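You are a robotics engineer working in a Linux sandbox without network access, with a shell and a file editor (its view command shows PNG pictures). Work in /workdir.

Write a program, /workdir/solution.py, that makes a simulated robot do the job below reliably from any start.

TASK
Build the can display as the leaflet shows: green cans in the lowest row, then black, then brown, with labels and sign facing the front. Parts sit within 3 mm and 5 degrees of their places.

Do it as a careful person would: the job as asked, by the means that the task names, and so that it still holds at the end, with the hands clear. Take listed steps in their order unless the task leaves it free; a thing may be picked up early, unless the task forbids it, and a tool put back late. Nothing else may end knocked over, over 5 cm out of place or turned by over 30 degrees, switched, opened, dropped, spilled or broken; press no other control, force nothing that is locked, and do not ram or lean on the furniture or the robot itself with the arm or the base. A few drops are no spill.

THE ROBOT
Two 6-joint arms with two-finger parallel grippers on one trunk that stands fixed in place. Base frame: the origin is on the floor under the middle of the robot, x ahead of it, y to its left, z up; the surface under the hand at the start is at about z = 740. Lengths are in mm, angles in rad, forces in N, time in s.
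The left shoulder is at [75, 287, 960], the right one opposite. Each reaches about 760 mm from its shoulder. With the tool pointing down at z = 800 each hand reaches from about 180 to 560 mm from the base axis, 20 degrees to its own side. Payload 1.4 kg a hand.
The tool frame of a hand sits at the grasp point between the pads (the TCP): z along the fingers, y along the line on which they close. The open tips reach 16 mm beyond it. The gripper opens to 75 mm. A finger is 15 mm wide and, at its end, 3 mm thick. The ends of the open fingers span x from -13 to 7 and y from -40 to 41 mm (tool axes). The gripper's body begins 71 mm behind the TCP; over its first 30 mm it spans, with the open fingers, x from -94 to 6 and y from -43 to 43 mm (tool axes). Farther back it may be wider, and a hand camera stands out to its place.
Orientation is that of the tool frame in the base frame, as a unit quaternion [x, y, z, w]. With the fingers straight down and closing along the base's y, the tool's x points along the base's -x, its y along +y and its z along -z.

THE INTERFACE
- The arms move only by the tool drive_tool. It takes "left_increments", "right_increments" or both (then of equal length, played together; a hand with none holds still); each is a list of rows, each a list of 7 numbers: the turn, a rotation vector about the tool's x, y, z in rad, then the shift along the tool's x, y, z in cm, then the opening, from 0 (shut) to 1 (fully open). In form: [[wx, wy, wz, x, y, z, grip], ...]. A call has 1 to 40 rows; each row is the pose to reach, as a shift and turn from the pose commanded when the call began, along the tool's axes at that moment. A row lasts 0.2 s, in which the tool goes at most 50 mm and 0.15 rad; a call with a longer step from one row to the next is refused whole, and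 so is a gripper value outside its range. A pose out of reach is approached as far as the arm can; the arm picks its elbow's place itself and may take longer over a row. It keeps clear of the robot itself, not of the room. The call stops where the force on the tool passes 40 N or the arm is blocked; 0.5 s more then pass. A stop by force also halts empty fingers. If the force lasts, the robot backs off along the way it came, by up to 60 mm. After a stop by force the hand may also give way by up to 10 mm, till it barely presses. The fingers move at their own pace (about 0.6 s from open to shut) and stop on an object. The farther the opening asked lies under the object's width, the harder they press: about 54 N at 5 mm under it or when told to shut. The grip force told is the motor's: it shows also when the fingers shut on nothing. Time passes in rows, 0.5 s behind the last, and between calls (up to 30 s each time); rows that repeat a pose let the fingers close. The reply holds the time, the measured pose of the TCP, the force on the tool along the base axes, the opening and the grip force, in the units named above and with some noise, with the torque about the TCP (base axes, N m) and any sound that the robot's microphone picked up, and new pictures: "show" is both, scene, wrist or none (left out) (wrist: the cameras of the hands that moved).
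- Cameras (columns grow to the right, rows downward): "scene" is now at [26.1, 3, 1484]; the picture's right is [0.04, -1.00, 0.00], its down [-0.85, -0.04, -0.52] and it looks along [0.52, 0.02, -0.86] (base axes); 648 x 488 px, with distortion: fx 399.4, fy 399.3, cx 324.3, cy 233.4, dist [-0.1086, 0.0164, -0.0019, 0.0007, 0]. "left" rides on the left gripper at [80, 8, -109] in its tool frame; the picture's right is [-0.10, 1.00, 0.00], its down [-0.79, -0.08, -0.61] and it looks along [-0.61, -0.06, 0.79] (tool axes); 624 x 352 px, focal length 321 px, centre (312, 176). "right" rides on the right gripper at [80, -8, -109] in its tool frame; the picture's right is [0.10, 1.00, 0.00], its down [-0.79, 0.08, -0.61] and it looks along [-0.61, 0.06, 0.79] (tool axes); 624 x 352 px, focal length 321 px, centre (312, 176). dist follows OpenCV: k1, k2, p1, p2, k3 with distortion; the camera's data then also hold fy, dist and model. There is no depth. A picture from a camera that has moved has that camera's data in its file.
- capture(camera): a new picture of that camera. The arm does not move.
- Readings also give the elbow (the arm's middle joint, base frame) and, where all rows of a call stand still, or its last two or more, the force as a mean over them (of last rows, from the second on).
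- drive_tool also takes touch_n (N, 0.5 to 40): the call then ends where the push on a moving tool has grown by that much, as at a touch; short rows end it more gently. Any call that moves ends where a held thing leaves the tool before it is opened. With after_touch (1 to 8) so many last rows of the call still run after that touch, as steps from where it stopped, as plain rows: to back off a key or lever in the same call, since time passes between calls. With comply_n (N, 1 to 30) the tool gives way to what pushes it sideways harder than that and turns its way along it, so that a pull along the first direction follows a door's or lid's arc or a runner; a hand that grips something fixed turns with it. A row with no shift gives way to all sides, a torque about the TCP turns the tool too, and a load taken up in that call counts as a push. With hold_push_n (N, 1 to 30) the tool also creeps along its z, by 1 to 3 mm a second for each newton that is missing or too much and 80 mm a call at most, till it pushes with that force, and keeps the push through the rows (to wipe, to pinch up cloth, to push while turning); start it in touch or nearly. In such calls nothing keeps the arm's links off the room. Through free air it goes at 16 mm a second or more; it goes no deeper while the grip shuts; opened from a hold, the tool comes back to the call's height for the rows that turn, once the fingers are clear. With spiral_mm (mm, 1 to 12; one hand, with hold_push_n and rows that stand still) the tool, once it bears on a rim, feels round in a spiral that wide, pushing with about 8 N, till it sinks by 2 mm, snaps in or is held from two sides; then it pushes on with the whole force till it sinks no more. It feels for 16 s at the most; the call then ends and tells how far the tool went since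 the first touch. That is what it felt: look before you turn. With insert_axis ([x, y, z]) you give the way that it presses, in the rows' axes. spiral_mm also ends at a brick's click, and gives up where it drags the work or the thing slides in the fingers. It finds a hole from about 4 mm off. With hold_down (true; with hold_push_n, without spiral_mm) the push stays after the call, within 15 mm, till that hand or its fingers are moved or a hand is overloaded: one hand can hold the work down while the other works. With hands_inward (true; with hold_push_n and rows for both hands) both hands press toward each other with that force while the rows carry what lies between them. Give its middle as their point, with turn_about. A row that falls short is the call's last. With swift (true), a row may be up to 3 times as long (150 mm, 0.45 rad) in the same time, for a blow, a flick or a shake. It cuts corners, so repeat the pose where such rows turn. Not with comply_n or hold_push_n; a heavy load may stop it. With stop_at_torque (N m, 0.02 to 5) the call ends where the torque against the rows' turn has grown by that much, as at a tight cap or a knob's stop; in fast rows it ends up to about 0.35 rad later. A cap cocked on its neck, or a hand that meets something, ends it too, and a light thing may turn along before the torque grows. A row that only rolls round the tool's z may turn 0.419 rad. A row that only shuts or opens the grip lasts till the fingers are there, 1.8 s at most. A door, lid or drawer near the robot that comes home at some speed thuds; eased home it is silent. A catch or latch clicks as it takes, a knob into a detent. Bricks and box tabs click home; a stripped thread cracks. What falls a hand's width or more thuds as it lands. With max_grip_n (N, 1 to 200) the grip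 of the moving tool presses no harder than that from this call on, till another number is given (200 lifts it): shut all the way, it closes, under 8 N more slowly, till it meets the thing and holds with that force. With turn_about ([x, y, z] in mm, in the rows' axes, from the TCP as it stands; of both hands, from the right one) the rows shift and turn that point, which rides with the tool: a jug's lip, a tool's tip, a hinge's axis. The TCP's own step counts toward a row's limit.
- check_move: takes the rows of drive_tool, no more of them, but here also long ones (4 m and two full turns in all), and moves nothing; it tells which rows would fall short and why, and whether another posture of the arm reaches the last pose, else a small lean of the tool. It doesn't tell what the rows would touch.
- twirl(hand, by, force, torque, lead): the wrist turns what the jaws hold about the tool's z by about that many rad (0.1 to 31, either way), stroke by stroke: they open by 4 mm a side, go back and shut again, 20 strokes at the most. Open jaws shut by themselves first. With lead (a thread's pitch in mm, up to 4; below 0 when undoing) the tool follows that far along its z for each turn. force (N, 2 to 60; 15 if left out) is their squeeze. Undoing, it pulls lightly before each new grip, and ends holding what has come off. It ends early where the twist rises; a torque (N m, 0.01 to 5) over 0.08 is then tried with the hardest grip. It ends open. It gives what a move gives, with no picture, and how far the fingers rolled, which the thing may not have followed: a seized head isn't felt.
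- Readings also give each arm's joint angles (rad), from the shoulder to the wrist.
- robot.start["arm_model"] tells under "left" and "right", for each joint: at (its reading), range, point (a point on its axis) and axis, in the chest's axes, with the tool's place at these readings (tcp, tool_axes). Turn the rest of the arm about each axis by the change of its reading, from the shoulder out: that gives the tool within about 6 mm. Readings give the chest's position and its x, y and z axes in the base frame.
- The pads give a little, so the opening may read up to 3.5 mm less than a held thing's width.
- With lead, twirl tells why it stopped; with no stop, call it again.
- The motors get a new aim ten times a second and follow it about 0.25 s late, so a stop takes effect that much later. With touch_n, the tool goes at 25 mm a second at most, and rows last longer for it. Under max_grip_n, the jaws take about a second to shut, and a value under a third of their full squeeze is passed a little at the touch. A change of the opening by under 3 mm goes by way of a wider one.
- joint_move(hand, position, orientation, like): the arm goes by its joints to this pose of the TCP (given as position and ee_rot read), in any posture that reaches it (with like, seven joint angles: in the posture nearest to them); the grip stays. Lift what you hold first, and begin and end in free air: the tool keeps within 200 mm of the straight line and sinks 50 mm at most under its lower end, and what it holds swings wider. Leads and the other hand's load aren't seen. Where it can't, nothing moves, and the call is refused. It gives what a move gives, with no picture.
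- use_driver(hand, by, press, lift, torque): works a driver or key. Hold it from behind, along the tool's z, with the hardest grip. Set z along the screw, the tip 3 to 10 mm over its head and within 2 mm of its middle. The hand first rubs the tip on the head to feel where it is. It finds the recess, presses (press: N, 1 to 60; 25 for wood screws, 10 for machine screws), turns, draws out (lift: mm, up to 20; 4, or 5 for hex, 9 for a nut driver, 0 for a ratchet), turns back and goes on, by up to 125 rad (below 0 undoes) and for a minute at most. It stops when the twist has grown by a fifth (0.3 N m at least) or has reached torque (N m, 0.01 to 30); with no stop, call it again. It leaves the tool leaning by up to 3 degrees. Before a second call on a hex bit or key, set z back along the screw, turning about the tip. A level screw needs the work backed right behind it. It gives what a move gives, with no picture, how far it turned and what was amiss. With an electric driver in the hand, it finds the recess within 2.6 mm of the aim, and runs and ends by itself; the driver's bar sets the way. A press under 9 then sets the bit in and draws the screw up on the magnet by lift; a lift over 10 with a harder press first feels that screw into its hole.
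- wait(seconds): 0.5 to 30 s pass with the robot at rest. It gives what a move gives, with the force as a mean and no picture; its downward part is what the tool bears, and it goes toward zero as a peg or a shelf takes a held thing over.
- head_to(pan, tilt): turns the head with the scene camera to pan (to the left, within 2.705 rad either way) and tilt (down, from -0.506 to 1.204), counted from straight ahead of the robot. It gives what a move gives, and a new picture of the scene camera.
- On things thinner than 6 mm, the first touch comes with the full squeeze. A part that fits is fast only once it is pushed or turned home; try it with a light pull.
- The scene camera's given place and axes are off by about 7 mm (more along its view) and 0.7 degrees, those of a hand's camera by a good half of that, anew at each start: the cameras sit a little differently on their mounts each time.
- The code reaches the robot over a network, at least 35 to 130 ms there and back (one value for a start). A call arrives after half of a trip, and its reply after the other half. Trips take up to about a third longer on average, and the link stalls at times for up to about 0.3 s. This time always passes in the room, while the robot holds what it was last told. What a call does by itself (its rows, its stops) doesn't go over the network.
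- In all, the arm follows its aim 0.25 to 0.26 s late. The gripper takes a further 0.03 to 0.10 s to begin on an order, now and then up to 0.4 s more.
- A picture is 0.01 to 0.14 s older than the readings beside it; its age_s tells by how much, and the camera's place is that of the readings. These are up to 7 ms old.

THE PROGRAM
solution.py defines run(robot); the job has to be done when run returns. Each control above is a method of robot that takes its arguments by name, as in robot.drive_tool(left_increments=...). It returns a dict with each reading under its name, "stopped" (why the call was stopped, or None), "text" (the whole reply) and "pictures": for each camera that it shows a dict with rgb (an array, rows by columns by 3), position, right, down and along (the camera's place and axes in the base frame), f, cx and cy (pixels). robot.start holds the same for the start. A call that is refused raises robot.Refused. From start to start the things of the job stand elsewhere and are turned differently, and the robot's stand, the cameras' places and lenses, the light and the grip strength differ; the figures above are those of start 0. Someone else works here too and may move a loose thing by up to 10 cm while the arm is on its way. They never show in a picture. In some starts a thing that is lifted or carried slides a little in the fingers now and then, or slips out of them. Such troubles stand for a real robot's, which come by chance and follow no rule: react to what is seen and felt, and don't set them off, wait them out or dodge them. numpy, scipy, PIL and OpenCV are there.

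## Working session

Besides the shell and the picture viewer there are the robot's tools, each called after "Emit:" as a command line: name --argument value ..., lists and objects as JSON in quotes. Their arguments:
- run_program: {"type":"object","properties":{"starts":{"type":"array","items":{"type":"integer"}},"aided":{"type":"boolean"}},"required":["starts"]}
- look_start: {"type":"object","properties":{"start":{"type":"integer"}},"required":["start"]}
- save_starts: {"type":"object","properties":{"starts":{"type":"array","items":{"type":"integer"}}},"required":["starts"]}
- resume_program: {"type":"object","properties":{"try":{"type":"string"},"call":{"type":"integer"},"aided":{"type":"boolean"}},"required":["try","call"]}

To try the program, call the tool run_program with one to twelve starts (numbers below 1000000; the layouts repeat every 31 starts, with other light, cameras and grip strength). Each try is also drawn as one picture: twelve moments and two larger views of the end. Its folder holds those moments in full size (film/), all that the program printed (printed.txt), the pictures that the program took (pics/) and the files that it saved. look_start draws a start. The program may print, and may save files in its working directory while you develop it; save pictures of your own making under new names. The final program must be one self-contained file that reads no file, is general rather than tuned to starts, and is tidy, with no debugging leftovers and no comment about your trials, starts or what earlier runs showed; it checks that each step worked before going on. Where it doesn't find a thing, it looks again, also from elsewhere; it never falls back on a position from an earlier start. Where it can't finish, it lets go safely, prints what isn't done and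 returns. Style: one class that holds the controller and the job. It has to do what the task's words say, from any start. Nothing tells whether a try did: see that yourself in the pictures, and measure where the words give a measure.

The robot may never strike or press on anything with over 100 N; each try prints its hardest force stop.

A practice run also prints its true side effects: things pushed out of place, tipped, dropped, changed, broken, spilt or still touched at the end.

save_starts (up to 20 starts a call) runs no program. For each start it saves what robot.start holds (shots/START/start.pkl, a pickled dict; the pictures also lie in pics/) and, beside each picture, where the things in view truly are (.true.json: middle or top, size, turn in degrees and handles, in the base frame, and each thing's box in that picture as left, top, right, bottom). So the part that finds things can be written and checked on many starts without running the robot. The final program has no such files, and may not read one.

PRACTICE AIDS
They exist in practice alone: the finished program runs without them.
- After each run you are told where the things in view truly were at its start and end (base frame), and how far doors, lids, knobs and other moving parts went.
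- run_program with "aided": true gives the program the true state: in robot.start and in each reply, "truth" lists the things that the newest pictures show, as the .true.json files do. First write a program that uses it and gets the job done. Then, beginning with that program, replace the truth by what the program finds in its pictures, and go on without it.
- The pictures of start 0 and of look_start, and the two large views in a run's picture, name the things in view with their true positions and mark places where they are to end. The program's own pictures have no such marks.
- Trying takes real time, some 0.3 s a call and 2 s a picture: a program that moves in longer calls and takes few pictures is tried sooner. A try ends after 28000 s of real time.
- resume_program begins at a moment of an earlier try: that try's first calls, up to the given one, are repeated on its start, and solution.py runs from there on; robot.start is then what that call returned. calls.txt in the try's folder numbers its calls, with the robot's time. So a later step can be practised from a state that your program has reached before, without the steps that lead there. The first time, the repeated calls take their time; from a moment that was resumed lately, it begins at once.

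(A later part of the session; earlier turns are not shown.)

```bash
cd /workdir; wc -l src/*.py; cat src/h_job.py
```

```text
   109 src/a_geo.py
   114 src/b_arm.py
   215 src/c_shapes.py
   101 src/c_work.py
   244 src/d_vision.py
    96 src/d_words.py
   456 src/e_est.py
   303 src/f_move.py
   166 src/g_plan.py
   510 src/h_job.py
     4 src/z_run.py
  2318 total

    # ---- finding the parts

    def overview(self):
        """Finds the room and the parts from the head. Tells whether the base and its sides are among them."""
        for hand in self.hands:
            self.park(hand)
        for pan, tilt in ((0.0, 1.02), (-0.35, 1.0), (0.35, 1.0), (0.0, 1.02)):
            self.turn_head(pan, tilt)
            view = self.look(self.head)
            self.discover(view)
            if pan == 0 and len(self.of_kind('base', 'side')) == 3:
                self.map_room(view)
                self.base, = self.of_kind('base')
                for place in self.places:
                    place.parent = self.base
                self.backdrop = self.look(self.head).image
                return True
        return False

    def survey(self, hand, *kinds):
        """Looks at parts through a hand's camera, which also calibrates the arm. Tells whether all are found."""
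        self.forget_strays()
        found = self.known(*kinds)
        points = self.points_of(found) if found else np.array([(450.0, 330 * hand.side, TABLE)])
        self.park(self.other(hand))
        if len(found) < sum(STOCK[kind] for kind in kinds):
            self.discover(self.peek(hand, points + self.random.normal(0, (90, 90, 0))) or self.look(self.head))
            return False
        self.peek(hand, points, count=2)
        for part in found:
            if part.shape.marks is not None and (hand is self.left or part is not self.base):
                self.find_front(part)
        return True

    def forget_strays(self):
        """Takes cans and shelves for lost once they have twice not been where they should."""
        for part in self.loose('can', 'long row', 'short row'):
            part.lost = part.misses >= 2

    def turn_head(self, pan, tilt):
        self.take_readings(self.robot.head_to(pan=pan, tilt=tilt))
        self.loosen(self.head, spread(1.0, 0.2))

    def map_room(self, view):
        """Notes the table's edges, the wall, the leaflet, the other goods and the panels' rest."""
        room, camera = self.room, self.where(view)
        room.parent, room.pose = Record(parent=None, pose=view.pose, slot=view.slot), inverse(camera)
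        room.front, room.left, leaflet = find_room(view, camera)
        goods = min([self.where(can)[Y, 3] for can in self.of_kind('can')], default=-470.0)
        room.solids = solids_of([((-400, room.left + 10, 0), (1200, 1200, 2000)),
                                 ((150, -1000, 0), (900, goods - 46, TABLE + 28)),
                                 ((150, -1000, 0), (900, goods - 85, TABLE + 110))], shift())
        if leaflet is not None:
            room.solids += solids_of([((0, -LEAFLET_HALF, 0), (160, LEAFLET_HALF, LEAFLET_HEIGHT))], leaflet)
        panels = self.of_kind('side', 'sign')
        middle = min((self.where(side) for side in self.of_kind('side')), key=lambda t: t[Y, 3])
        room.rest = solids_of([((-90, -60, 0), (90, 60, 20))], flat(*middle[:2, 3], yaw_of(middle)))
        for panel in panels:
            panel.home = self.where(panel)
            self.loosen(panel, spread((15, 1, 0), (0, 0, 0.5)))

    def points_of(self, parts):
        return np.vstack([apply(self.where(part), part.shape.hull[::3]) for part in parts])

    def find_front(self, part):
        """Looks at a part from one side and the other till its print has told which way it faces."""
        for attempt in range(6):
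            if part.front > SURE_OF_FRONT:
                return
            t = self.where(part) @ spin(Z, np.pi * (attempt % 2))
            hand = self.hands[(attempt // 2 + int(t[Y, 3] - 200 * t[Y, Y] < 0)) % 2]
            self.park(self.other(hand))
            if part.shape.round:
                self.peek(hand, self.points_of([part]), unit(self.where(part)[:3, 3] - hand.arm.root) * (-1, -1, 0))
            else:
                self.peek(hand, apply(t, part.shape.marks), -t[:3, Y])

    def refind(self, view, part, reach):
        """Looks for a part that is not where it was, within so many mm. Tells whether it was found."""
        near = self.where(part)[:2, 3]
        floor = REST_FLOOR if part.shape.pale else TABLE
        for fit in self.search(view, part.shape, floor, np.maximum(near - reach, (150, -650)), np.minimum(near + reach, (820, 650)), 1, part):
            if fit.share > 0.58:
                if part.shape.round or part.shape.symmetric:
                    period = 1e-6 if part.shape.round else np.pi
                    gap = yaw_of(self.where(part)) - yaw_of(fit.place)
                    turn = spin(Z, gap - wrap(gap, period))
                    fit.place, part.label, part.front = fit.place @ turn, 0 * part.label, 0.3 * part.front * part.shape.symmetric
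                self.put(part, None, fit.place, self.standing_doubt(part.shape, 5, 3))
                part.lost = False
                fit = self.fit_part(view, part)
                if fit and fit.good:
                    self.take_fit(view, part, fit)
                    self.read_print(view, part)
                return True
        return False

    def check_room(self):
        """Looks from the head for loose parts that someone has moved."""
        view = self.look(self.head)
        for number in view.missed:
            if self.parts[number].parent is None:
                self.refind(view, self.parts[number], 130)
        return view

    def locate(self, part):
        """Makes sure where a part is, looking from one place after another and ever farther round."""
        for attempt in range(6):
            if attempt % 3:
                hand = min(self.hands, key=lambda hand: abs(hand.arm.root[Y] - self.where(part)[Y, 3]))
                view = self.peek(hand, self.points_of([part]))
            else:
                for hand in self.hands:
                    self.park(hand)
                view = self.look(self.head)
            if view and (part.number in view.seen or self.refind(view, part, 130 if attempt < 3 else 700)):
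                return
        part.lost = True
        raise RuntimeError(f'a {part.shape.kind} is not to be found')

    # ---- handling one part

    def reach_for(self, hand, part, grasp):
        """Brings the open fingers round a part, guided by the hand's camera, and shuts them on it."""
        grasps, planned = GRASPS[part.shape.kind], self.where(part)
        tool = grasps.tools[grasp]
        self.park(self.other(hand))
        self.set_grip(hand, grasps.openings[grasp])
        self.travel(hand, backed(planned @ tool))
        for _ in range(2):
            view = self.look(hand)
            if part.number not in view.seen and not self.refind(view, part, 130):
                self.locate(part)
                raise RuntimeError(f'a {part.shape.kind} was not where it had been')
            moved = offset(planned @ tool, self.where(part) @ tool)
            if norm(moved[:3]) > 30 or norm(moved[3:]) > 12 * RAD:
                raise RuntimeError(f'a {part.shape.kind} was not as it had been')
            above = backed(self.where(part) @ tool)
            if norm(offset(self.where(hand), above)[:3]) < 5:
                break
            self.glide(hand, [above])
            self.line_up(hand, above, shift(), PINCH_WEIGHTS)
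        self.glide(hand, [backed(self.where(part) @ tool, 19)], 12)
        if part is self.base:
            self.enter_slot(hand, tool)
        self.glide(hand, [self.where(part) @ tool], 6, free=False)
        self.drive(hand, [hand.aim] * 3, [0.0] * 3)
        hand.width = hand.opening
        if not -5 < hand.opening - grasps.widths[grasp] < 3.5:
            self.set_grip(hand, grasps.openings[grasp])
            self.glide(hand, [backed(self.where(hand))], 12)
            self.loosen(part, self.standing_doubt(part.shape, 5, 4))
            raise RuntimeError(f'the fingers shut to {hand.width:.0f} mm, not on the {part.shape.kind}')

    def enter_slot(self, hand, pinch):
        """Lowers the tip of one finger into a slot of the base."""
        rim = shift(z=PINCH_DEPTH) @ pinch @ shift(y=self.random.normal(0, min(0.5 * self.setbacks, 1.5)))
        for _ in range(2):
            self.look(hand)
            touch, sink = self.line_up(hand, self.where(self.base) @ rim, shift(z=TIP), PINCH_WEIGHTS, 6)
        self.follow(hand, [touch, touch + 5 * sink], free=False)

    def pick(self, hand, part, grasp, lift=LIFT):
        self.reach_for(hand, part, grasp)
        tool, meant = self.relation(part, hand)[0], GRASPS[part.shape.kind].tools[grasp]
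        across = unit(tool[:3, Y] * (1, 1, 0)) if part.shape.round else meant[:3, Y]
        centring = (meant - tool)[:3, 3] @ across * EY, np.cross(tool[:3, Y], across) @ tool[:3, :3]
        self.put(part, hand, inverse(tool @ nudge(np.concatenate(centring))), spread(0.6, 0.7))
        hand.held, part.label = part, 0.3 * part.label
        if part.shape.pale and abs(offset(part.home, self.relation(self.room, part)[0])[Y]) < 20:
            part.home = self.relation(self.room, part)[0]
        self.rise(hand, lift)
        self.watch(hand)

    def rise(self, hand, height):
        """Lifts the hand straight up, and again if what it holds has kept it back."""
        goal = shift(z=height) @ self.where(hand)
        for _ in range(4):
            self.glide(hand, [goal], 6)
            if self.where(hand)[Z, 3] > goal[Z, 3] - 4:
                break

    def check_hold(self, hand):
        if hand.held is not None and hand.opening < hand.width - 3:
            self.attach(hand.held, None)
            hand.held.lost, hand.held = True, None
        if hand.held is None:
            raise RuntimeError(f'a part slipped out of the {hand.name} hand')

    def watch(self, hand, *cameras):
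        """Checks that a part is still in the fingers and sees how it sits there, first through these cameras."""
        self.check_hold(hand)
        part = hand.held
        for mm, degrees in ((1.0, 1.2), (7.0, 10.0)):
            slip = adjoint(inverse(part.pose)) * spread((mm, 0.1, mm), (degrees / 10, degrees, degrees / 10))
            self.covariance[np.ix_(part.slot, part.slot)] += slip @ slip.T
            views = [self.look(camera) for camera in (*cameras, hand)]
            shares = [share for view in views for other, share in view.odd if other is part]
            if part.number not in views[0].missed and any([part.number in view.seen for view in views] + [max(shares, default=0) > 0.7]):
                break

    def let_go(self, hand):
        """Opens the fingers and draws the hand back."""
        part = hand.held
        self.attach(part, None)
        self.loosen(part, spread(2.0, 2.0))
        hand.held = None
        self.set_grip(hand, min(hand.width + (13 if part.shape.round else 22), FULL_OPENING))
        self.glide(hand, [backed(self.where(hand))], 12)

    def set_down(self, hand, spot):
        part = hand.held
        self.travel(hand, shift(z=LIFT) @ spot @ inverse(part.pose))
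        self.watch(hand)
        self.glide(hand, [shift(z=z) @ spot @ inverse(part.pose) for z in (6, -2)], 5, free=False)
        self.let_go(hand)
        self.lay_flat(part, 0.3)
        self.look(hand)

    def shunt(self, part, spot):
        """Takes a part to another spot on the table."""
        cost, hand, grasp, _ = self.plan(part, [spot], for_good=False)
        if np.isinf(cost):
            raise RuntimeError(f'a {part.shape.kind} cannot be moved aside')
        self.pick(hand, part, grasp, 2.0 if part.shape.pale else LIFT)
        if part.shape.pale:
            self.glide(hand, [shift(z=z) @ spot @ inverse(part.pose) for z in (2, -1)], free=False)
            self.let_go(hand)
            self.look(hand)
        else:
            self.set_down(hand, spot)

    def miss(self, part, place):
        """How far a part's underside is beside and above its place (mm), and how far it faces aside (degrees)."""
        t = inverse(place.pose) @ self.relation(place.parent, part)[0]
        feet = part.shape.hull[part.shape.hull[:, Z] < 0.5]
        off = apply(t @ spin(Z, -yaw_of(t)) if part.shape.round else t, feet) - feet
        return norm(off[:, :2]).max(), off[:, Z].max(), abs(yaw_of(t)) / RAD

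    def tools_at(self, hand, place, poses):
        """The poses of the tool that put the held part at these poses, seen from a place."""
        return self.where(place.parent) @ place.pose @ poses @ inverse(hand.held.pose)

    def work_in(self, hand, place, stray):
        """One try at the way into a place, watched by the other hand. Tells whether the part went home."""
        part, way, other = hand.held, WAYS_IN[place.kind], self.other(hand)
        for _ in range(2):
            self.watch(hand, other)
            toe = part.pose @ shift(*way.toe)
            touch, sink = self.line_up(hand, self.tools_at(hand, place, stray @ way.touch), toe, way.weights, way.hover)
        for phase in way.phases:
            stops = self.joints_for(hand, self.tools_at(hand, place, phase.poses))[0]
            pushes = phase.pushes @ (self.where(place.parent) @ place.pose)[:3, :3].T
            if phase is way.phases[0]:
                stops, pushes = np.vstack([[touch + way.dive * sink] * 2, stops[1:]]), np.vstack([NONE, pushes])
            self.press(hand, stops, pushes, apply(part.pose, way.toe))
            self.loosen(self.base, spread((0.2, 0.2, 0), (0, 0, 0.05)))
            self.watch(hand, other)
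            if apply(inverse(place.pose) @ self.relation(place.parent, part)[0], way.toe)[Z] > phase.under:
                return False
        beside, above, _ = self.miss(part, place)
        return beside < 5 and above < way.phases[-1].under

    def insert(self, hand, place):
        """Works the held part into its place, and tries again while it does not go home."""
        over, posted = over_place(place.kind), False
        for attempt in range(TRIES):
            try:
                if attempt:
                    self.rise(hand, max((self.tools_at(hand, place, over) - self.where(hand))[Z, 3], 0))
                if posted:
                    self.glide(hand, [self.tools_at(hand, place, over)])
                else:
                    self.park(self.other(hand))
                    self.travel(hand, self.tools_at(hand, place, over))
                    self.take_post(self.other(hand), hand.held)
                posted = attempt % 4 < 3
                if self.work_in(hand, place, shift(*self.random.normal(0, min(0.2 * attempt, 1.2), 2))):
                    return
            except RuntimeError as setback:
                print('Setback:', setback)
                posted = False
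                self.check_hold(hand)
        raise RuntimeError(f'the {place.name} did not go in')

    # ---- the job

    def drag(self, hand, grasp, way):
        """Slides the pinched base along a way, watching how it turns in the fingers.

        The soft arm is asked for the table's friction and for what it falls behind on top.
        """
        base = self.base
        pinch, poses = self.relation(base, hand)[0], np.array([self.where(base), *way])
        steps = np.array([(*(b - a)[:2, 3], wrap(yaw_of(b) - yaw_of(a)) * BASE_GYRATION) for a, b in zip(poses, poses[1:])])
        poses, rub = poses[1:], -BASE_DRAG * unit(steps)
        forces = rub * (1, 1, 0)
        moments = rub * EZ * BASE_GYRATION + np.cross((poses - poses @ pinch)[:, :3, 3], forces) * EZ
        slip, behind = shift(), np.zeros(6)
        self.attach(base, hand)
        try:
            for first in [*range(0, len(way), 3), len(way) - 1]:
                rows = slice(first, first + 3)
                path = self.joints_for(hand, poses[rows] @ slip @ pinch)[0]
                self.drive(hand, self.aims_for(hand, path, np.c_[forces, moments][rows]) + behind)
                behind = np.clip(behind + 0.5 * (path[-1] - self.true_joints(hand)), -0.2, 0.2)
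                play = adjoint(shift(*pinch[:3, 3])) * spread((0.5, 2, 1), (1, 1, 3))
                self.covariance[np.ix_(base.slot, base.slot)] += play @ play.T
                seen = base.number in self.look(hand).seen
                self.lay_flat(base, 0.7)
                t = self.relation(base, hand)[0] @ inverse(pinch)
                slip = flat(*t[:2, 3], yaw_of(t), 0)
                astray = norm(self.where(base)[:3, 3] - poses[rows][-1, :3, 3])
                if not seen or astray > 25 or abs(yaw_of(slip)) > 16 * RAD or hand.opening < hand.width - 3:
                    break
        finally:
            self.attach(base, None)
            self.set_grip(hand, GRASPS['base'].openings[grasp])
            self.glide(hand, [shift(z=HOVER) @ self.where(hand)], 12)
            t = self.where(base)
            self.put(base, None, flat(*t[:2, 3], yaw_of(t)), self.standing_doubt(base.shape, 6, 2.5))
        self.look(hand)

    def lay_flat(self, part, within):
        t = self.where(part)
        self.pin(None, part, flat(*t[:2, 3], yaw_of(t)), spread((FREE, FREE, within), (within, within, FREE)))

    def set_base(self):
        """One step towards a base that stands near and faces the robot. Tells whether it does."""
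        if self.base.number not in self.check_room().seen:
            self.locate(self.base)
        options = []
        for margin, penalty in ((24, 0), (14, 0.8), (7, 3), (2, 6)):
            ways, end = self.base_ways(margin)
            if end is None:
                raise RuntimeError('there is no room for the base')
            miss = offset(end, self.where(self.base))
            if abs(miss[X]) < 25 and abs(miss[Y]) < 17 and abs(miss[5]) < 3.5 * RAD:
                return True
            for way in ways:
                grown = self.base.shape.boxes + np.outer((-1, 1), (0.7 * margin,) * 3)
                zone = [solid for t in way[::-1] for solid in solids_of(grown, t)]
                options.append((len(self.in_zone(zone)) + len(way) / 25 + penalty, way, zone))
        for _, way, zone in sorted(options, key=lambda option: option[0]):
            moves = self.plan_clearing(zone + self.solids([self.base]))
            if moves is None:
                continue
            for part, spot in moves:
                self.shunt(part, spot)
            hand, grasp, count = self.plan_stroke(way)
            if count:
                self.reach_for(hand, self.base, grasp)
                self.drag(hand, grasp, way[:count])
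                return False
        raise RuntimeError('the base cannot be turned')

    def fill(self, place):
        """One step towards a filled place. Tells whether it is filled."""
        self.check_room()
        for part in self.of_kind(place.kind):
            if part.lost:
                self.locate(part)
        parts = [part for part in self.loose(place.kind) if place.colour is None or self.colour_of(part) == place.colour]
        if not parts:
            raise RuntimeError(f'no part is left for the {place.name}')
        goal = self.where(self.base) @ place.pose
        goals = [goal, goal @ spin(Z, np.pi)] if place.kind.endswith('row') else [goal]
        parts.sort(key=lambda part: norm(self.where(part)[:3, 3] - goal[:3, 3]))
        if place.kind == 'side' or norm(self.where(parts[0])[:3, 3] - goal[:3, 3]) < 35:
            parts = parts[:1]
        for part in parts if place.colour else ():
            self.find_front(part)
        plans = [(*self.plan(part, goals, for_good=True), part) for part in parts]
        cost, hand, grasp, end, part = min(plans, key=lambda plan: plan[0])
        if cost > GOOD_PLAN:
            spots = [(*self.find_spot(other, self.display_zone(), goals), other) for other in parts]
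            detour, spot, other = min(spots, key=lambda entry: entry[0])
            if detour < 2 * cost - GOOD_PLAN:
                self.shunt(other, spot)
                return False
        if np.isinf(cost):
            self.make_way(parts)
            return False
        self.pick(hand, part, grasp)
        self.turn_belief(part, yaw_of(inverse(end) @ goal))
        self.insert(hand, place)
        self.let_go(hand)
        return self.accept(part, place, hand)

    def display_zone(self):
        return solids_of([((-160, -200, 0), (160, 140, 200))], self.where(self.base))

    def make_way(self, parts):
        """Moves aside what keeps the hand from one of these parts."""
        for part in parts:
            zone = self.zone_for(part)
            for other in self.in_zone(zone) if zone else ():
                spot = None if other is part else self.find_spot(other, zone + self.display_zone())[1]
                if spot is not None:
                    return self.shunt(other, spot)
        raise RuntimeError(f'no {parts[0].shape.kind} is within reach')

    def accept(self, part, place, hand):
        """Takes a part to be in its place if the cameras show that it is."""
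        seen = self.look(self.other(hand)).seen + self.look(hand).seen
        for attempt in range(3):
            if attempt:
                self.loosen(part, spread(1.5, 2.0) * attempt)
                view = self.peek(hand, self.points_of([part]))
                seen = view.seen if view else []
            if part.number in seen and self.sits(part, place):
                place.part, part.place = part, place
                self.attach(part, self.base)
                play = spread((0.6, 0.6, 0.4), (0.4, 0.4, FREE if part.shape.round else 0.3))
                self.pin(self.base, part, place.pose, play)
                return True
        return False

    def sits(self, part, place):
        beside, above, turn = self.miss(part, place)
        return beside < 3.5 and above < 3.0 and turn < 3.2 and (place.colour is None or self.colour_of(part) == place.colour)

    def inspect(self):
        """Looks over the sign and the cans, which the rest carries, and gives up those that are not right."""
        doubted = [place for place in self.places if place.kind in ('sign', 'can')]
        for hand in (*self.hands, *self.hands):
            for place in doubted:
                self.loosen(place.part, spread(1.0, 1.0))
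            self.park(self.other(hand))
            points = self.points_of([place.part for place in doubted])
            views = [self.peek(hand, points, -self.where(self.base)[:3, Y]) for _ in range(2)]
            seen = [number for view in views if view for number in view.seen]
            doubted = [place for place in doubted if place.part.number not in seen or not self.sits(place.part, place)]
            if not doubted:
                return True
        for place in doubted:
            part, place.part = place.part, None
            self.attach(part, None)
            self.loosen(part, spread(4.0, 4.0))
            part.place = None
        return False

    def free_hands(self):
        """Sets down what a hand still holds, where it can be taken again."""
        for hand in self.hands:
            part = hand.held
            if part is None:
                continue
            self.watch(hand)
            self.rise(hand, LIFT)
            if part.shape.pale:
                self.insert(hand, Record(name='panel', kind='side', parent=self.room, pose=part.home))
                self.let_go(hand)
                continue
            self.park(self.other(hand))
            spots = self.free_spots(part, self.display_zone())
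            spots = spots[self.joints_for(hand, spots @ inverse(part.pose))[1] > 0.1][:300]
            if not len(spots):
                raise RuntimeError(f'there is no room to set a {part.shape.kind} down')
            above = self.joints_for(hand, shift(z=LIFT) @ spots @ inverse(part.pose))[0]
            self.set_down(hand, spots[self.clearance(hand, above, self.obstacles()).argmax()])

    def stand_down(self, hand):
        """Lowers what a hand holds till it rests on something, lets go and takes the hand out of the way."""
        if hand.held is not None:
            hull = apply(self.where(hand.held), hand.held.shape.hull) - np.arange(400)[:, None, None] * EZ
            gaps = np.minimum(distances(hull, self.obstacles()), hull[..., Z] - TABLE).min(axis=1)
            self.glide(hand, [shift(z=-np.argmax(gaps < 0)) @ self.where(hand)], 5, free=False)
            self.let_go(hand)
        self.park(hand)
        return True

    def persist(self, step, *arguments):
        """Repeats a step of the job till it tells that it is done."""
        self.setbacks, self.shyness = 0, 0.0
        for _ in range(ATTEMPTS):
            try:
                if step != self.stand_down:
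                    self.free_hands()
                if step(*arguments):
                    return
            except (RuntimeError, self.robot.Refused) as setback:
                print('Setback:', setback)
                self.setbacks += 1
        raise TimeoutError

    def explore(self):
        self.persist(self.overview)
        for hand, *kinds in ((self.right, 'base'), (self.right, 'side', 'sign'), (self.right, 'can'),
                             (self.left, 'long row', 'short row'), (self.left, 'base')):
            self.persist(self.survey, hand, *kinds)

    def complete(self):
        """Fills the empty places in the leaflet's order. Tells whether the display is right then."""
        for place in self.places:
            if place.part is None:
                self.persist(self.fill, place)
        return self.inspect()

    def build(self):
        with suppress(TimeoutError):
            self.explore()
            self.persist(self.set_base)
            self.persist(self.complete)
        for hand in sorted(self.hands, key=lambda hand: hand.held is None):
            with suppress(TimeoutError):
                self.persist(self.stand_down, hand)
        missing = [place.name for place in self.places if place.part is None]
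        print('Not done: ' + ', '.join(missing) if missing else 'The display is built.')
```

```bash
cd /workdir; cat src/g_plan.py src/c_work.py
```

```text
    # ---- planning: grasps, free spots and the base's way

    def loose(self, *kinds):
        return [part for part in self.of_kind(*kinds) if part.place is None and not part.lost]

    def grasp_costs(self, hand, part, t, among=None, solids=None, placing=False):
        """What each grasp of a part costs with the part at t; infinite if the hand cannot take it."""
        grasps = GRASPS[part.shape.kind]
        costs = np.full(len(grasps.costs), np.inf)
        chosen = np.arange(len(costs)) if among is None else np.flatnonzero(np.isfinite(among))
        tools = t @ grasps.tools[chosen]
        if placing:
            lifted = t @ np.array([[over_place(part.shape.kind)], [WAYS_IN[part.shape.kind].touch]]) @ grasps.tools[chosen]
        else:
            lifted = [shift(z=LIFT) @ tools]
        joints, leeway = self.joints_for(hand, np.array([tools, backed(tools, HOVER / 2), backed(tools), *lifted]))
        leeway = leeway.min(axis=0)
        chosen, joints, leeway = chosen[leeway > 0.02], joints[:, leeway > 0.02], leeway[leeway > 0.02]
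        if len(chosen):
            openings = np.minimum(grasps.openings, grasps.widths + 12) if placing else grasps.openings
            centres, radii = arm_balls(self.links(hand, joints), openings[chosen])
            gaps = distances(centres, self.obstacles(part) if solids is None else solids)
            own = distances(centres[:3, :, FINGERS:], solids_of(part.shape.boxes, t, part.shape.round))
            gaps[:3, :, FINGERS:] = np.minimum(gaps[:3, :, FINGERS:], own)
            gaps[..., FINGERS:] = np.minimum(gaps, centres[..., Z] - TABLE)[..., FINGERS:] - 3
            gaps = (gaps - radii).min(axis=(0, 2))
            strain = 0.12 / (leeway + 0.04) + 18 / np.maximum(gaps, 1) + 0.5 * np.abs(joints[0, :, 4] - np.pi / 2) ** 2
            whim = self.random.exponential(0.3 * self.setbacks, len(chosen))
            costs[chosen] = np.where(gaps > 1.5, grasps.costs[chosen] + strain + whim, np.inf)
        return costs

    def plan(self, part, goals, for_good):
        """The cheapest way to take a part straight to one of the goals: (cost, hand, grasp, goal)."""
        best = (np.inf, None, None, None)
        for hand in self.hands:
            here = self.grasp_costs(hand, part, self.where(part))
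            if for_good:
                here[GRASPS[part.shape.kind].costs >= WEB_COST] = np.inf
            for goal in goals:
                total = here + self.grasp_costs(hand, part, goal, here, placing=True)
                if total.min() < best[0]:
                    best = (total.min(), hand, total.argmin(), goal)
        return best

    def free_spots(self, part, zone):
        """Poses where a part would stand clear of the others and of a zone. A panel stays in its groove."""
        here, count = self.where(part), 30000
        if part.shape.pale:
            return np.array([self.where(self.room) @ part.home @ shift(x) for x in range(-60, 61, 10)])
        grid = FLOOR_PLAN + 10 * EZ
        local = apply(inverse(self.where(self.room)), grid)
        others = self.solids([other for other in self.known(*STOCK) if other is not part and other is not self.base])
        space = np.min([distances(grid, others + self.in_room(self.room.rest)) - (26 if part.shape.round else 18),
                        distances(grid, zone) - 3, distances(grid, self.in_room(self.room.solids)) - 4,
                        local[..., X] - self.room.front - 8], axis=0)
        spots = spin(Z, self.random.uniform(-np.pi, np.pi, count))
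        spots[:, :3, 3] = self.random.uniform((240, -480, TABLE), (680, 560, TABLE), (count, 3))
        near = self.random.normal(0, (60, 40, 0.3), (count * 2 // 3, 3)) * self.random.uniform(0.2, 1.5, (count * 2 // 3, 1))
        spots[:len(near), :2, 3] = here[:2, 3] + near[:, :2]
        if not part.shape.round:
            spots[:len(near), :2, :2] = spin(Z, yaw_of(here) + near[:, 2])[:, :2, :2]
        for point in part.shape.hull:
            spots = spots[space[cells_of(apply(spots, [point])[:, 0])] > 0]
        return spots

    def find_spot(self, part, zone, goals=None):
        """A free spot that a part can be taken to, and from which it can go on to a goal if any are given."""
        grasps, start = GRASPS[part.shape.kind], self.where(part)
        here = [self.grasp_costs(hand, part, start) for hand in self.hands]
        there = [np.min([self.grasp_costs(hand, part, goal, placing=True) for goal in goals], axis=0) if goals
                 else np.zeros_like(grasps.costs) for hand in self.hands]
        there = np.where(grasps.costs < WEB_COST, there, np.inf)
        if np.isinf(here).all() or np.isinf(there).all():
            return np.inf, None
        spots = self.free_spots(part, zone)
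        moved = norm(spots[:, :3, 3] - start[:3, 3]) + (0 if part.shape.round else 60) * norm(spots[:, :3, X] - start[:3, X])
        reach = np.min([norm(spots[:, :2, 3] - hand.arm.root[:2]) for hand in self.hands], axis=0)
        effort = (moved + 3 * np.maximum(reach - 450, 0)) / 100
        order = np.argsort(effort + self.random.exponential(0.3, len(spots)))
        solids, found = self.obstacles(part), []
        for i in np.concatenate([order[:20], order[20:400:10], order[400::max(len(order) // 40, 1)]]):
            costs = [self.grasp_costs(hand, part, spots[i], np.minimum(a, b), solids) for hand, a, b in zip(self.hands, here, there)]
            total = np.min(np.add(here, costs)) + np.min(there + costs) + effort[i]
            if np.isfinite(total):
                found.append((total, spots[i]))
            if len(found) == 8:
                break
        return min(found, key=lambda entry: entry[0], default=(np.inf, None))

    def in_zone(self, zone):
        return [part for part in self.loose('long row', 'short row', 'can')
                if distances(apply(self.where(part), part.shape.hull), zone).min() < 0]

    def plan_clearing(self, zone):
        """The moves, as (part, spot), that empty a zone, or None."""
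        waiting, moves = self.in_zone(zone), []
        real = [(part, part.pose) for part in waiting]
        while waiting:
            found = ((part, self.find_spot(part, zone)[1]) for part in waiting)
            part, spot = next(((part, spot) for part, spot in found if spot is not None), (None, None))
            if part is None:
                break
            part.pose = spot
            waiting.remove(part)
            moves.append((part, spot))
        for part, t in real:
            part.pose = t
        return None if waiting else moves

    def zone_for(self, part):
        """The room that a hand needs to take a part that others hem in."""
        solids, best = self.obstacles(*self.loose('long row', 'short row', 'can')), (np.inf, None)
        for hand in self.hands:
            costs = self.grasp_costs(hand, part, self.where(part), solids=solids)
            for grasp in np.argsort(costs)[:min(30, np.isfinite(costs).sum())]:
                tool = self.where(part) @ GRASPS[part.shape.kind].tools[grasp]
                zone = solids_of([((-45, -48, -70), (10, 48, TIP)), ((55, -30, -150), (118, 30, -88))], tool)
                best = min(best, (costs[grasp] + 5 * len(self.in_zone(zone)), zone), key=lambda entry: entry[0])
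        return best[1]

    def base_ways(self, margin):
        """Ways, as lists of poses, on which the base can slide to its place and face the robot."""
        base = self.base
        fixed = self.obstacles(base, *self.of_kind('long row', 'short row'))
        start = self.where(base)
        (x0, y0), yaw = start[:2, 3], yaw_of(start)

        def gap(poses):
            return distances(apply(np.array(poses), base.shape.hull), fixed).min()

        def rightmost(x, yaws, least):
            return next((y for y in np.arange(BASE_SPOT[Y], 330, 3.0) if gap([flat(x, y, a) for a in yaws]) > least), None)

        near = max(BASE_SPOT[X], apply(self.where(self.room), (self.room.front, 100, TABLE))[X] + 122)
        end, turn = rightmost(near, [FACING], 16), wrap(FACING - yaw)
        ways = []
        for turn in [turn] + [turn - np.sign(turn) * 2 * np.pi] * int(abs(turn) > 2.7):
            for x in near + np.array([0, 40, 80, 120]):
                y = rightmost(x, yaw + turn * np.linspace(0, 1, 25), margin)
                for first in ([], [(x0, y, yaw)], [(x, y0, yaw)]) if None not in (y, end) else ():
                    stops = np.array([(x0, y0, yaw), *first, (x, y, yaw), (x, y, yaw + turn), (near, end, yaw + turn)])
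                    way = [flat(*stop) for a, b in zip(stops, stops[1:])
                           for stop in np.linspace(a, b, int(norm((b - a) * (1, 1, 170)) / 12 + 1.8))[1:]]
                    if way and gap(way) > min(gap([start]) - 2, margin - 3, 12):
                        ways.append(way)
                        break
        return ways, None if end is None else flat(near, end, FACING)

    def plan_stroke(self, way):
        """The hand and grasp that take the base farthest along a way, and how many poses that is."""
        base = self.base
        solids, best = self.obstacles(base) + solids_of(TRUNK[:1], shift(33 + self.shyness)), (-np.inf, None, None, 0)
        for hand in self.hands:
            alive = worst = self.grasp_costs(hand, base, self.where(base), solids=solids)
            last = None
            for count, t in enumerate(way, 1):
                rolls = self.joints_for(hand, t @ GRASPS['base'].tools)[0][:, 5]
                alive = self.grasp_costs(hand, base, t, alive, solids)
                alive[(np.abs(rolls) > 1.85) | (np.abs(rolls - (rolls if last is None else last)) > 1)] = np.inf
                worst, last = np.maximum(worst, alive), rolls
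                if np.isinf(worst).all():
                    break
                merit = count - 2 * worst.min() + 8 * (count == len(way))
                best = max(best, (merit, hand, worst.argmin(), count), key=lambda entry: entry[0])
        return best[1:]


# ------------------------------------------------------------------ where parts go and how they are taken

def make_places():
    """The places of the display in the base's frame, in the leaflet's order."""
    def place(name, kind, t, colour=None):
        return Record(name=name, kind=kind, pose=t, colour=colour, part=None, parent=None)

    floor, rows = BASE_TOP - SLOT_DEPTH, list(zip(('lowest', 'middle', 'top'), ('long row', 'long row', 'short row'), STEPS))
    places = [place(f'{name} side', 'side', flat(x, 0, np.pi / 2, floor)) for name, x in (('left', -SLOT_X), ('right', SLOT_X))]
    places += [place(f'{name} shelf', kind, shift(0, y, floor + z)) for name, kind, (y, z) in rows]
    places.append(place('sign', 'sign', shift(0, POST_X, floor + POST_TOP - POST_NOTCH - SIGN_NOTCH)))
    for (name, kind, (y, z)), colour in list(zip(rows, ROW_COLOURS))[::-1]:
        places += [place(f'{colour} can {i + 1} of the {name} row', 'can', shift(x, y, floor + z + SHELF_TOP - WELL_DEPTH), colour)
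                   for i, x in enumerate(WELLS[kind])]
    return places


def pinches(spots, headings, tilts, width, play, by_tips=False, best_tilt=0):
    """Rows of (tool pose, width, opening, cost). A spot is the TCP, or the lowest point of the tips, and a cost."""
    rows = []
    for (x, y, z, cost), heading, tilt in product(spots, headings, np.array(tilts) * RAD):
        z += (TIP * np.cos(tilt) + 5.5 * abs(np.sin(tilt))) * by_tips
        tool = shift(x, y, z) @ spin(Z, heading * RAD) @ spin(Y, -tilt) @ DOWN
        rows.append((tool, width, min(width + 2 * play, FULL_OPENING), cost + (8 if best_tilt else 2) * (tilt - best_tilt * RAD) ** 2))
    return rows


def make_grasps(kind):
    if kind == 'base':
        rows = pinches([(x, y, BASE_TOP - PINCH_DEPTH, abs(y) / 100) for x in (-127.5, 127.5) for y in range(-80, 81, 40)],
                       (90, -90), (10, 20, 30, 40, 50), 15, 3.3, by_tips=True, best_tilt=40)
    elif kind == 'side':
        rows = pinches([(33, 0, 70, 0), (55, 0, 68, 0.7)], (0,), range(20, 66, 5), 9, 14)
        rows += pinches([(93, 0, 140, 3)], (0, 180), range(0, 50, 10), 9, 14)
    elif kind == 'sign':
        rows = pinches([(x, 0, 44, abs(x) / 25) for x in range(-80, 81, 20)], (0, 180), range(0, 56, 5), 5, 16)
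    elif kind == 'can':
        rows = pinches([(0, 0, 38, 0), (0, 0, 46, 0.8)], range(0, 360, 10), range(0, 61, 10), 53, 11)
    else:
        wells = np.array(WELLS[kind])
        rows = pinches([(x, 0, 2.5, abs(x) / 25) for x in (0, 20, -20, 45, -45)], (0, 180), range(-20, 51, 10), 60, 8, by_tips=True)
        rows += pinches([(x, 0, SHELF_TOP - WELL_DEPTH - 1, WEB_COST) for x in (wells[1:] + wells[:-1]) / 2],
                        (90, -90), range(-10, 51, 10), wells[1] - wells[0] - 53.6, 10, by_tips=True)
    return Record(**{key: np.array(column) for key, column in zip(('tools', 'widths', 'openings', 'costs'), zip(*rows))})


WEB_COST, PINCH_DEPTH = 5.0, 12.0
PINCH_WEIGHTS = np.array([0.3, 0.9, 0.3, 20, 10, 20])
GRASPS = {kind: make_grasps(kind) for kind in SHAPES}
HOVER, LIFT = 48.0, 25.0


def backed(tools, far=HOVER):
    """The tool poses from which a grasp is approached: above it and behind it."""
    result = np.array(tools)
    result[..., :3, 3] += far * unit(EZ - result[..., :3, Z])
    return result


def way_in(kind):
    """How a part is worked into its place, which is the origin.

    It comes askew with its toe first, which finds the opening and leads the rest. A step is a pose
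    and a push at the toe. The first is where the part would touch the rim: it is lined up hovering
    over that, and dives a little farther. After each phase of steps the toe must be under a height.
    The weights tell how much each shift and turn matters at the touch.
    """
    def step(at, push=(0, 0, 0), roll=0, pitch=0):
        return shift(*at) @ about(toe, spin(Y, pitch * RAD) @ spin(X, roll * RAD)), push

    def phase(under, *steps):
        return Record(under=under, poses=np.array([t for t, _ in steps]), pushes=np.array([push for _, push in steps], float))

    if kind == 'side':
        toe, top, hover, dive, weights = (-105, 0, 0), SLOT_DEPTH, 10, 4, (0.3, 0.7, 1, 15, 25, 50)
        phases = [phase(top - 3, step((9, 2.3, top), (0, -1.0, 0), 12, -5), step((8, 0, top - 9), (0, -0.6, -0.5), 0, -5)),
                  phase(8.0, step((-1, 0, 3), (-1.0, 0, -0.5), 0, -5), step((-1, 0, 2), (-1.0, 0, -0.5), 0, -1),
                        step((0, 0, -1), (-0.3, 0, -1)))]
    elif kind == 'sign':
        toe, top, hover, dive, weights = (0, 0, 0), POST_NOTCH, 10, 5, (1, 0.5, 1, 15, 70, 80)
        phases = [phase(top + SIGN_NOTCH - 2, step((0, 1.5, top + SIGN_NOTCH), roll=12)),
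                  phase(top - 3, step((0, 2.5, top - 3), roll=12), step((0, 2.5, top - 3), (0, -1.0, -0.5), 12),
                        step((0, 0, top - 9), (0, -0.7, -1), 1)),
                  phase(4.5, step((0, 0, -1), (0, 0, -1)))]
    elif kind == 'can':
        toe, hover, dive, weights = (CAN_RADIUS, 0, 0), 9, 3, (0.5, 0.8, 1, 15, 15, 25)
        phases = [phase(3.5, step((-4, 0, 2), (0.8, 0, 0), pitch=8), step((1, 0, -2), (0.6, 0, -1)), step((0, 0, -2), (0, 0, -1)))]
    else:
        toe, hover, dive, weights = (0, 0, 0), 6, 7, (0.8, 1, 1, 15, 35, 115)
        phases = [phase(PEG_HEIGHT - 0.8, step((0, 0, PEG_HEIGHT))), phase(7.0, step((0, 0, 5), (0, 0, -0.7)), step((0, 0, -1), (0, 0, -1.5)))]
    return Record(toe=toe, hover=hover, dive=dive, weights=np.array(weights), phases=phases, touch=phases[0].poses[0])


WAYS_IN = {kind: way_in(kind) for kind in SHAPES}


def over_place(kind):
    """The pose of a part, seen from its place, at which its way in begins."""
    return shift(0, 0 if kind == 'side' else -14, 22) @ WAYS_IN[kind].touch
```

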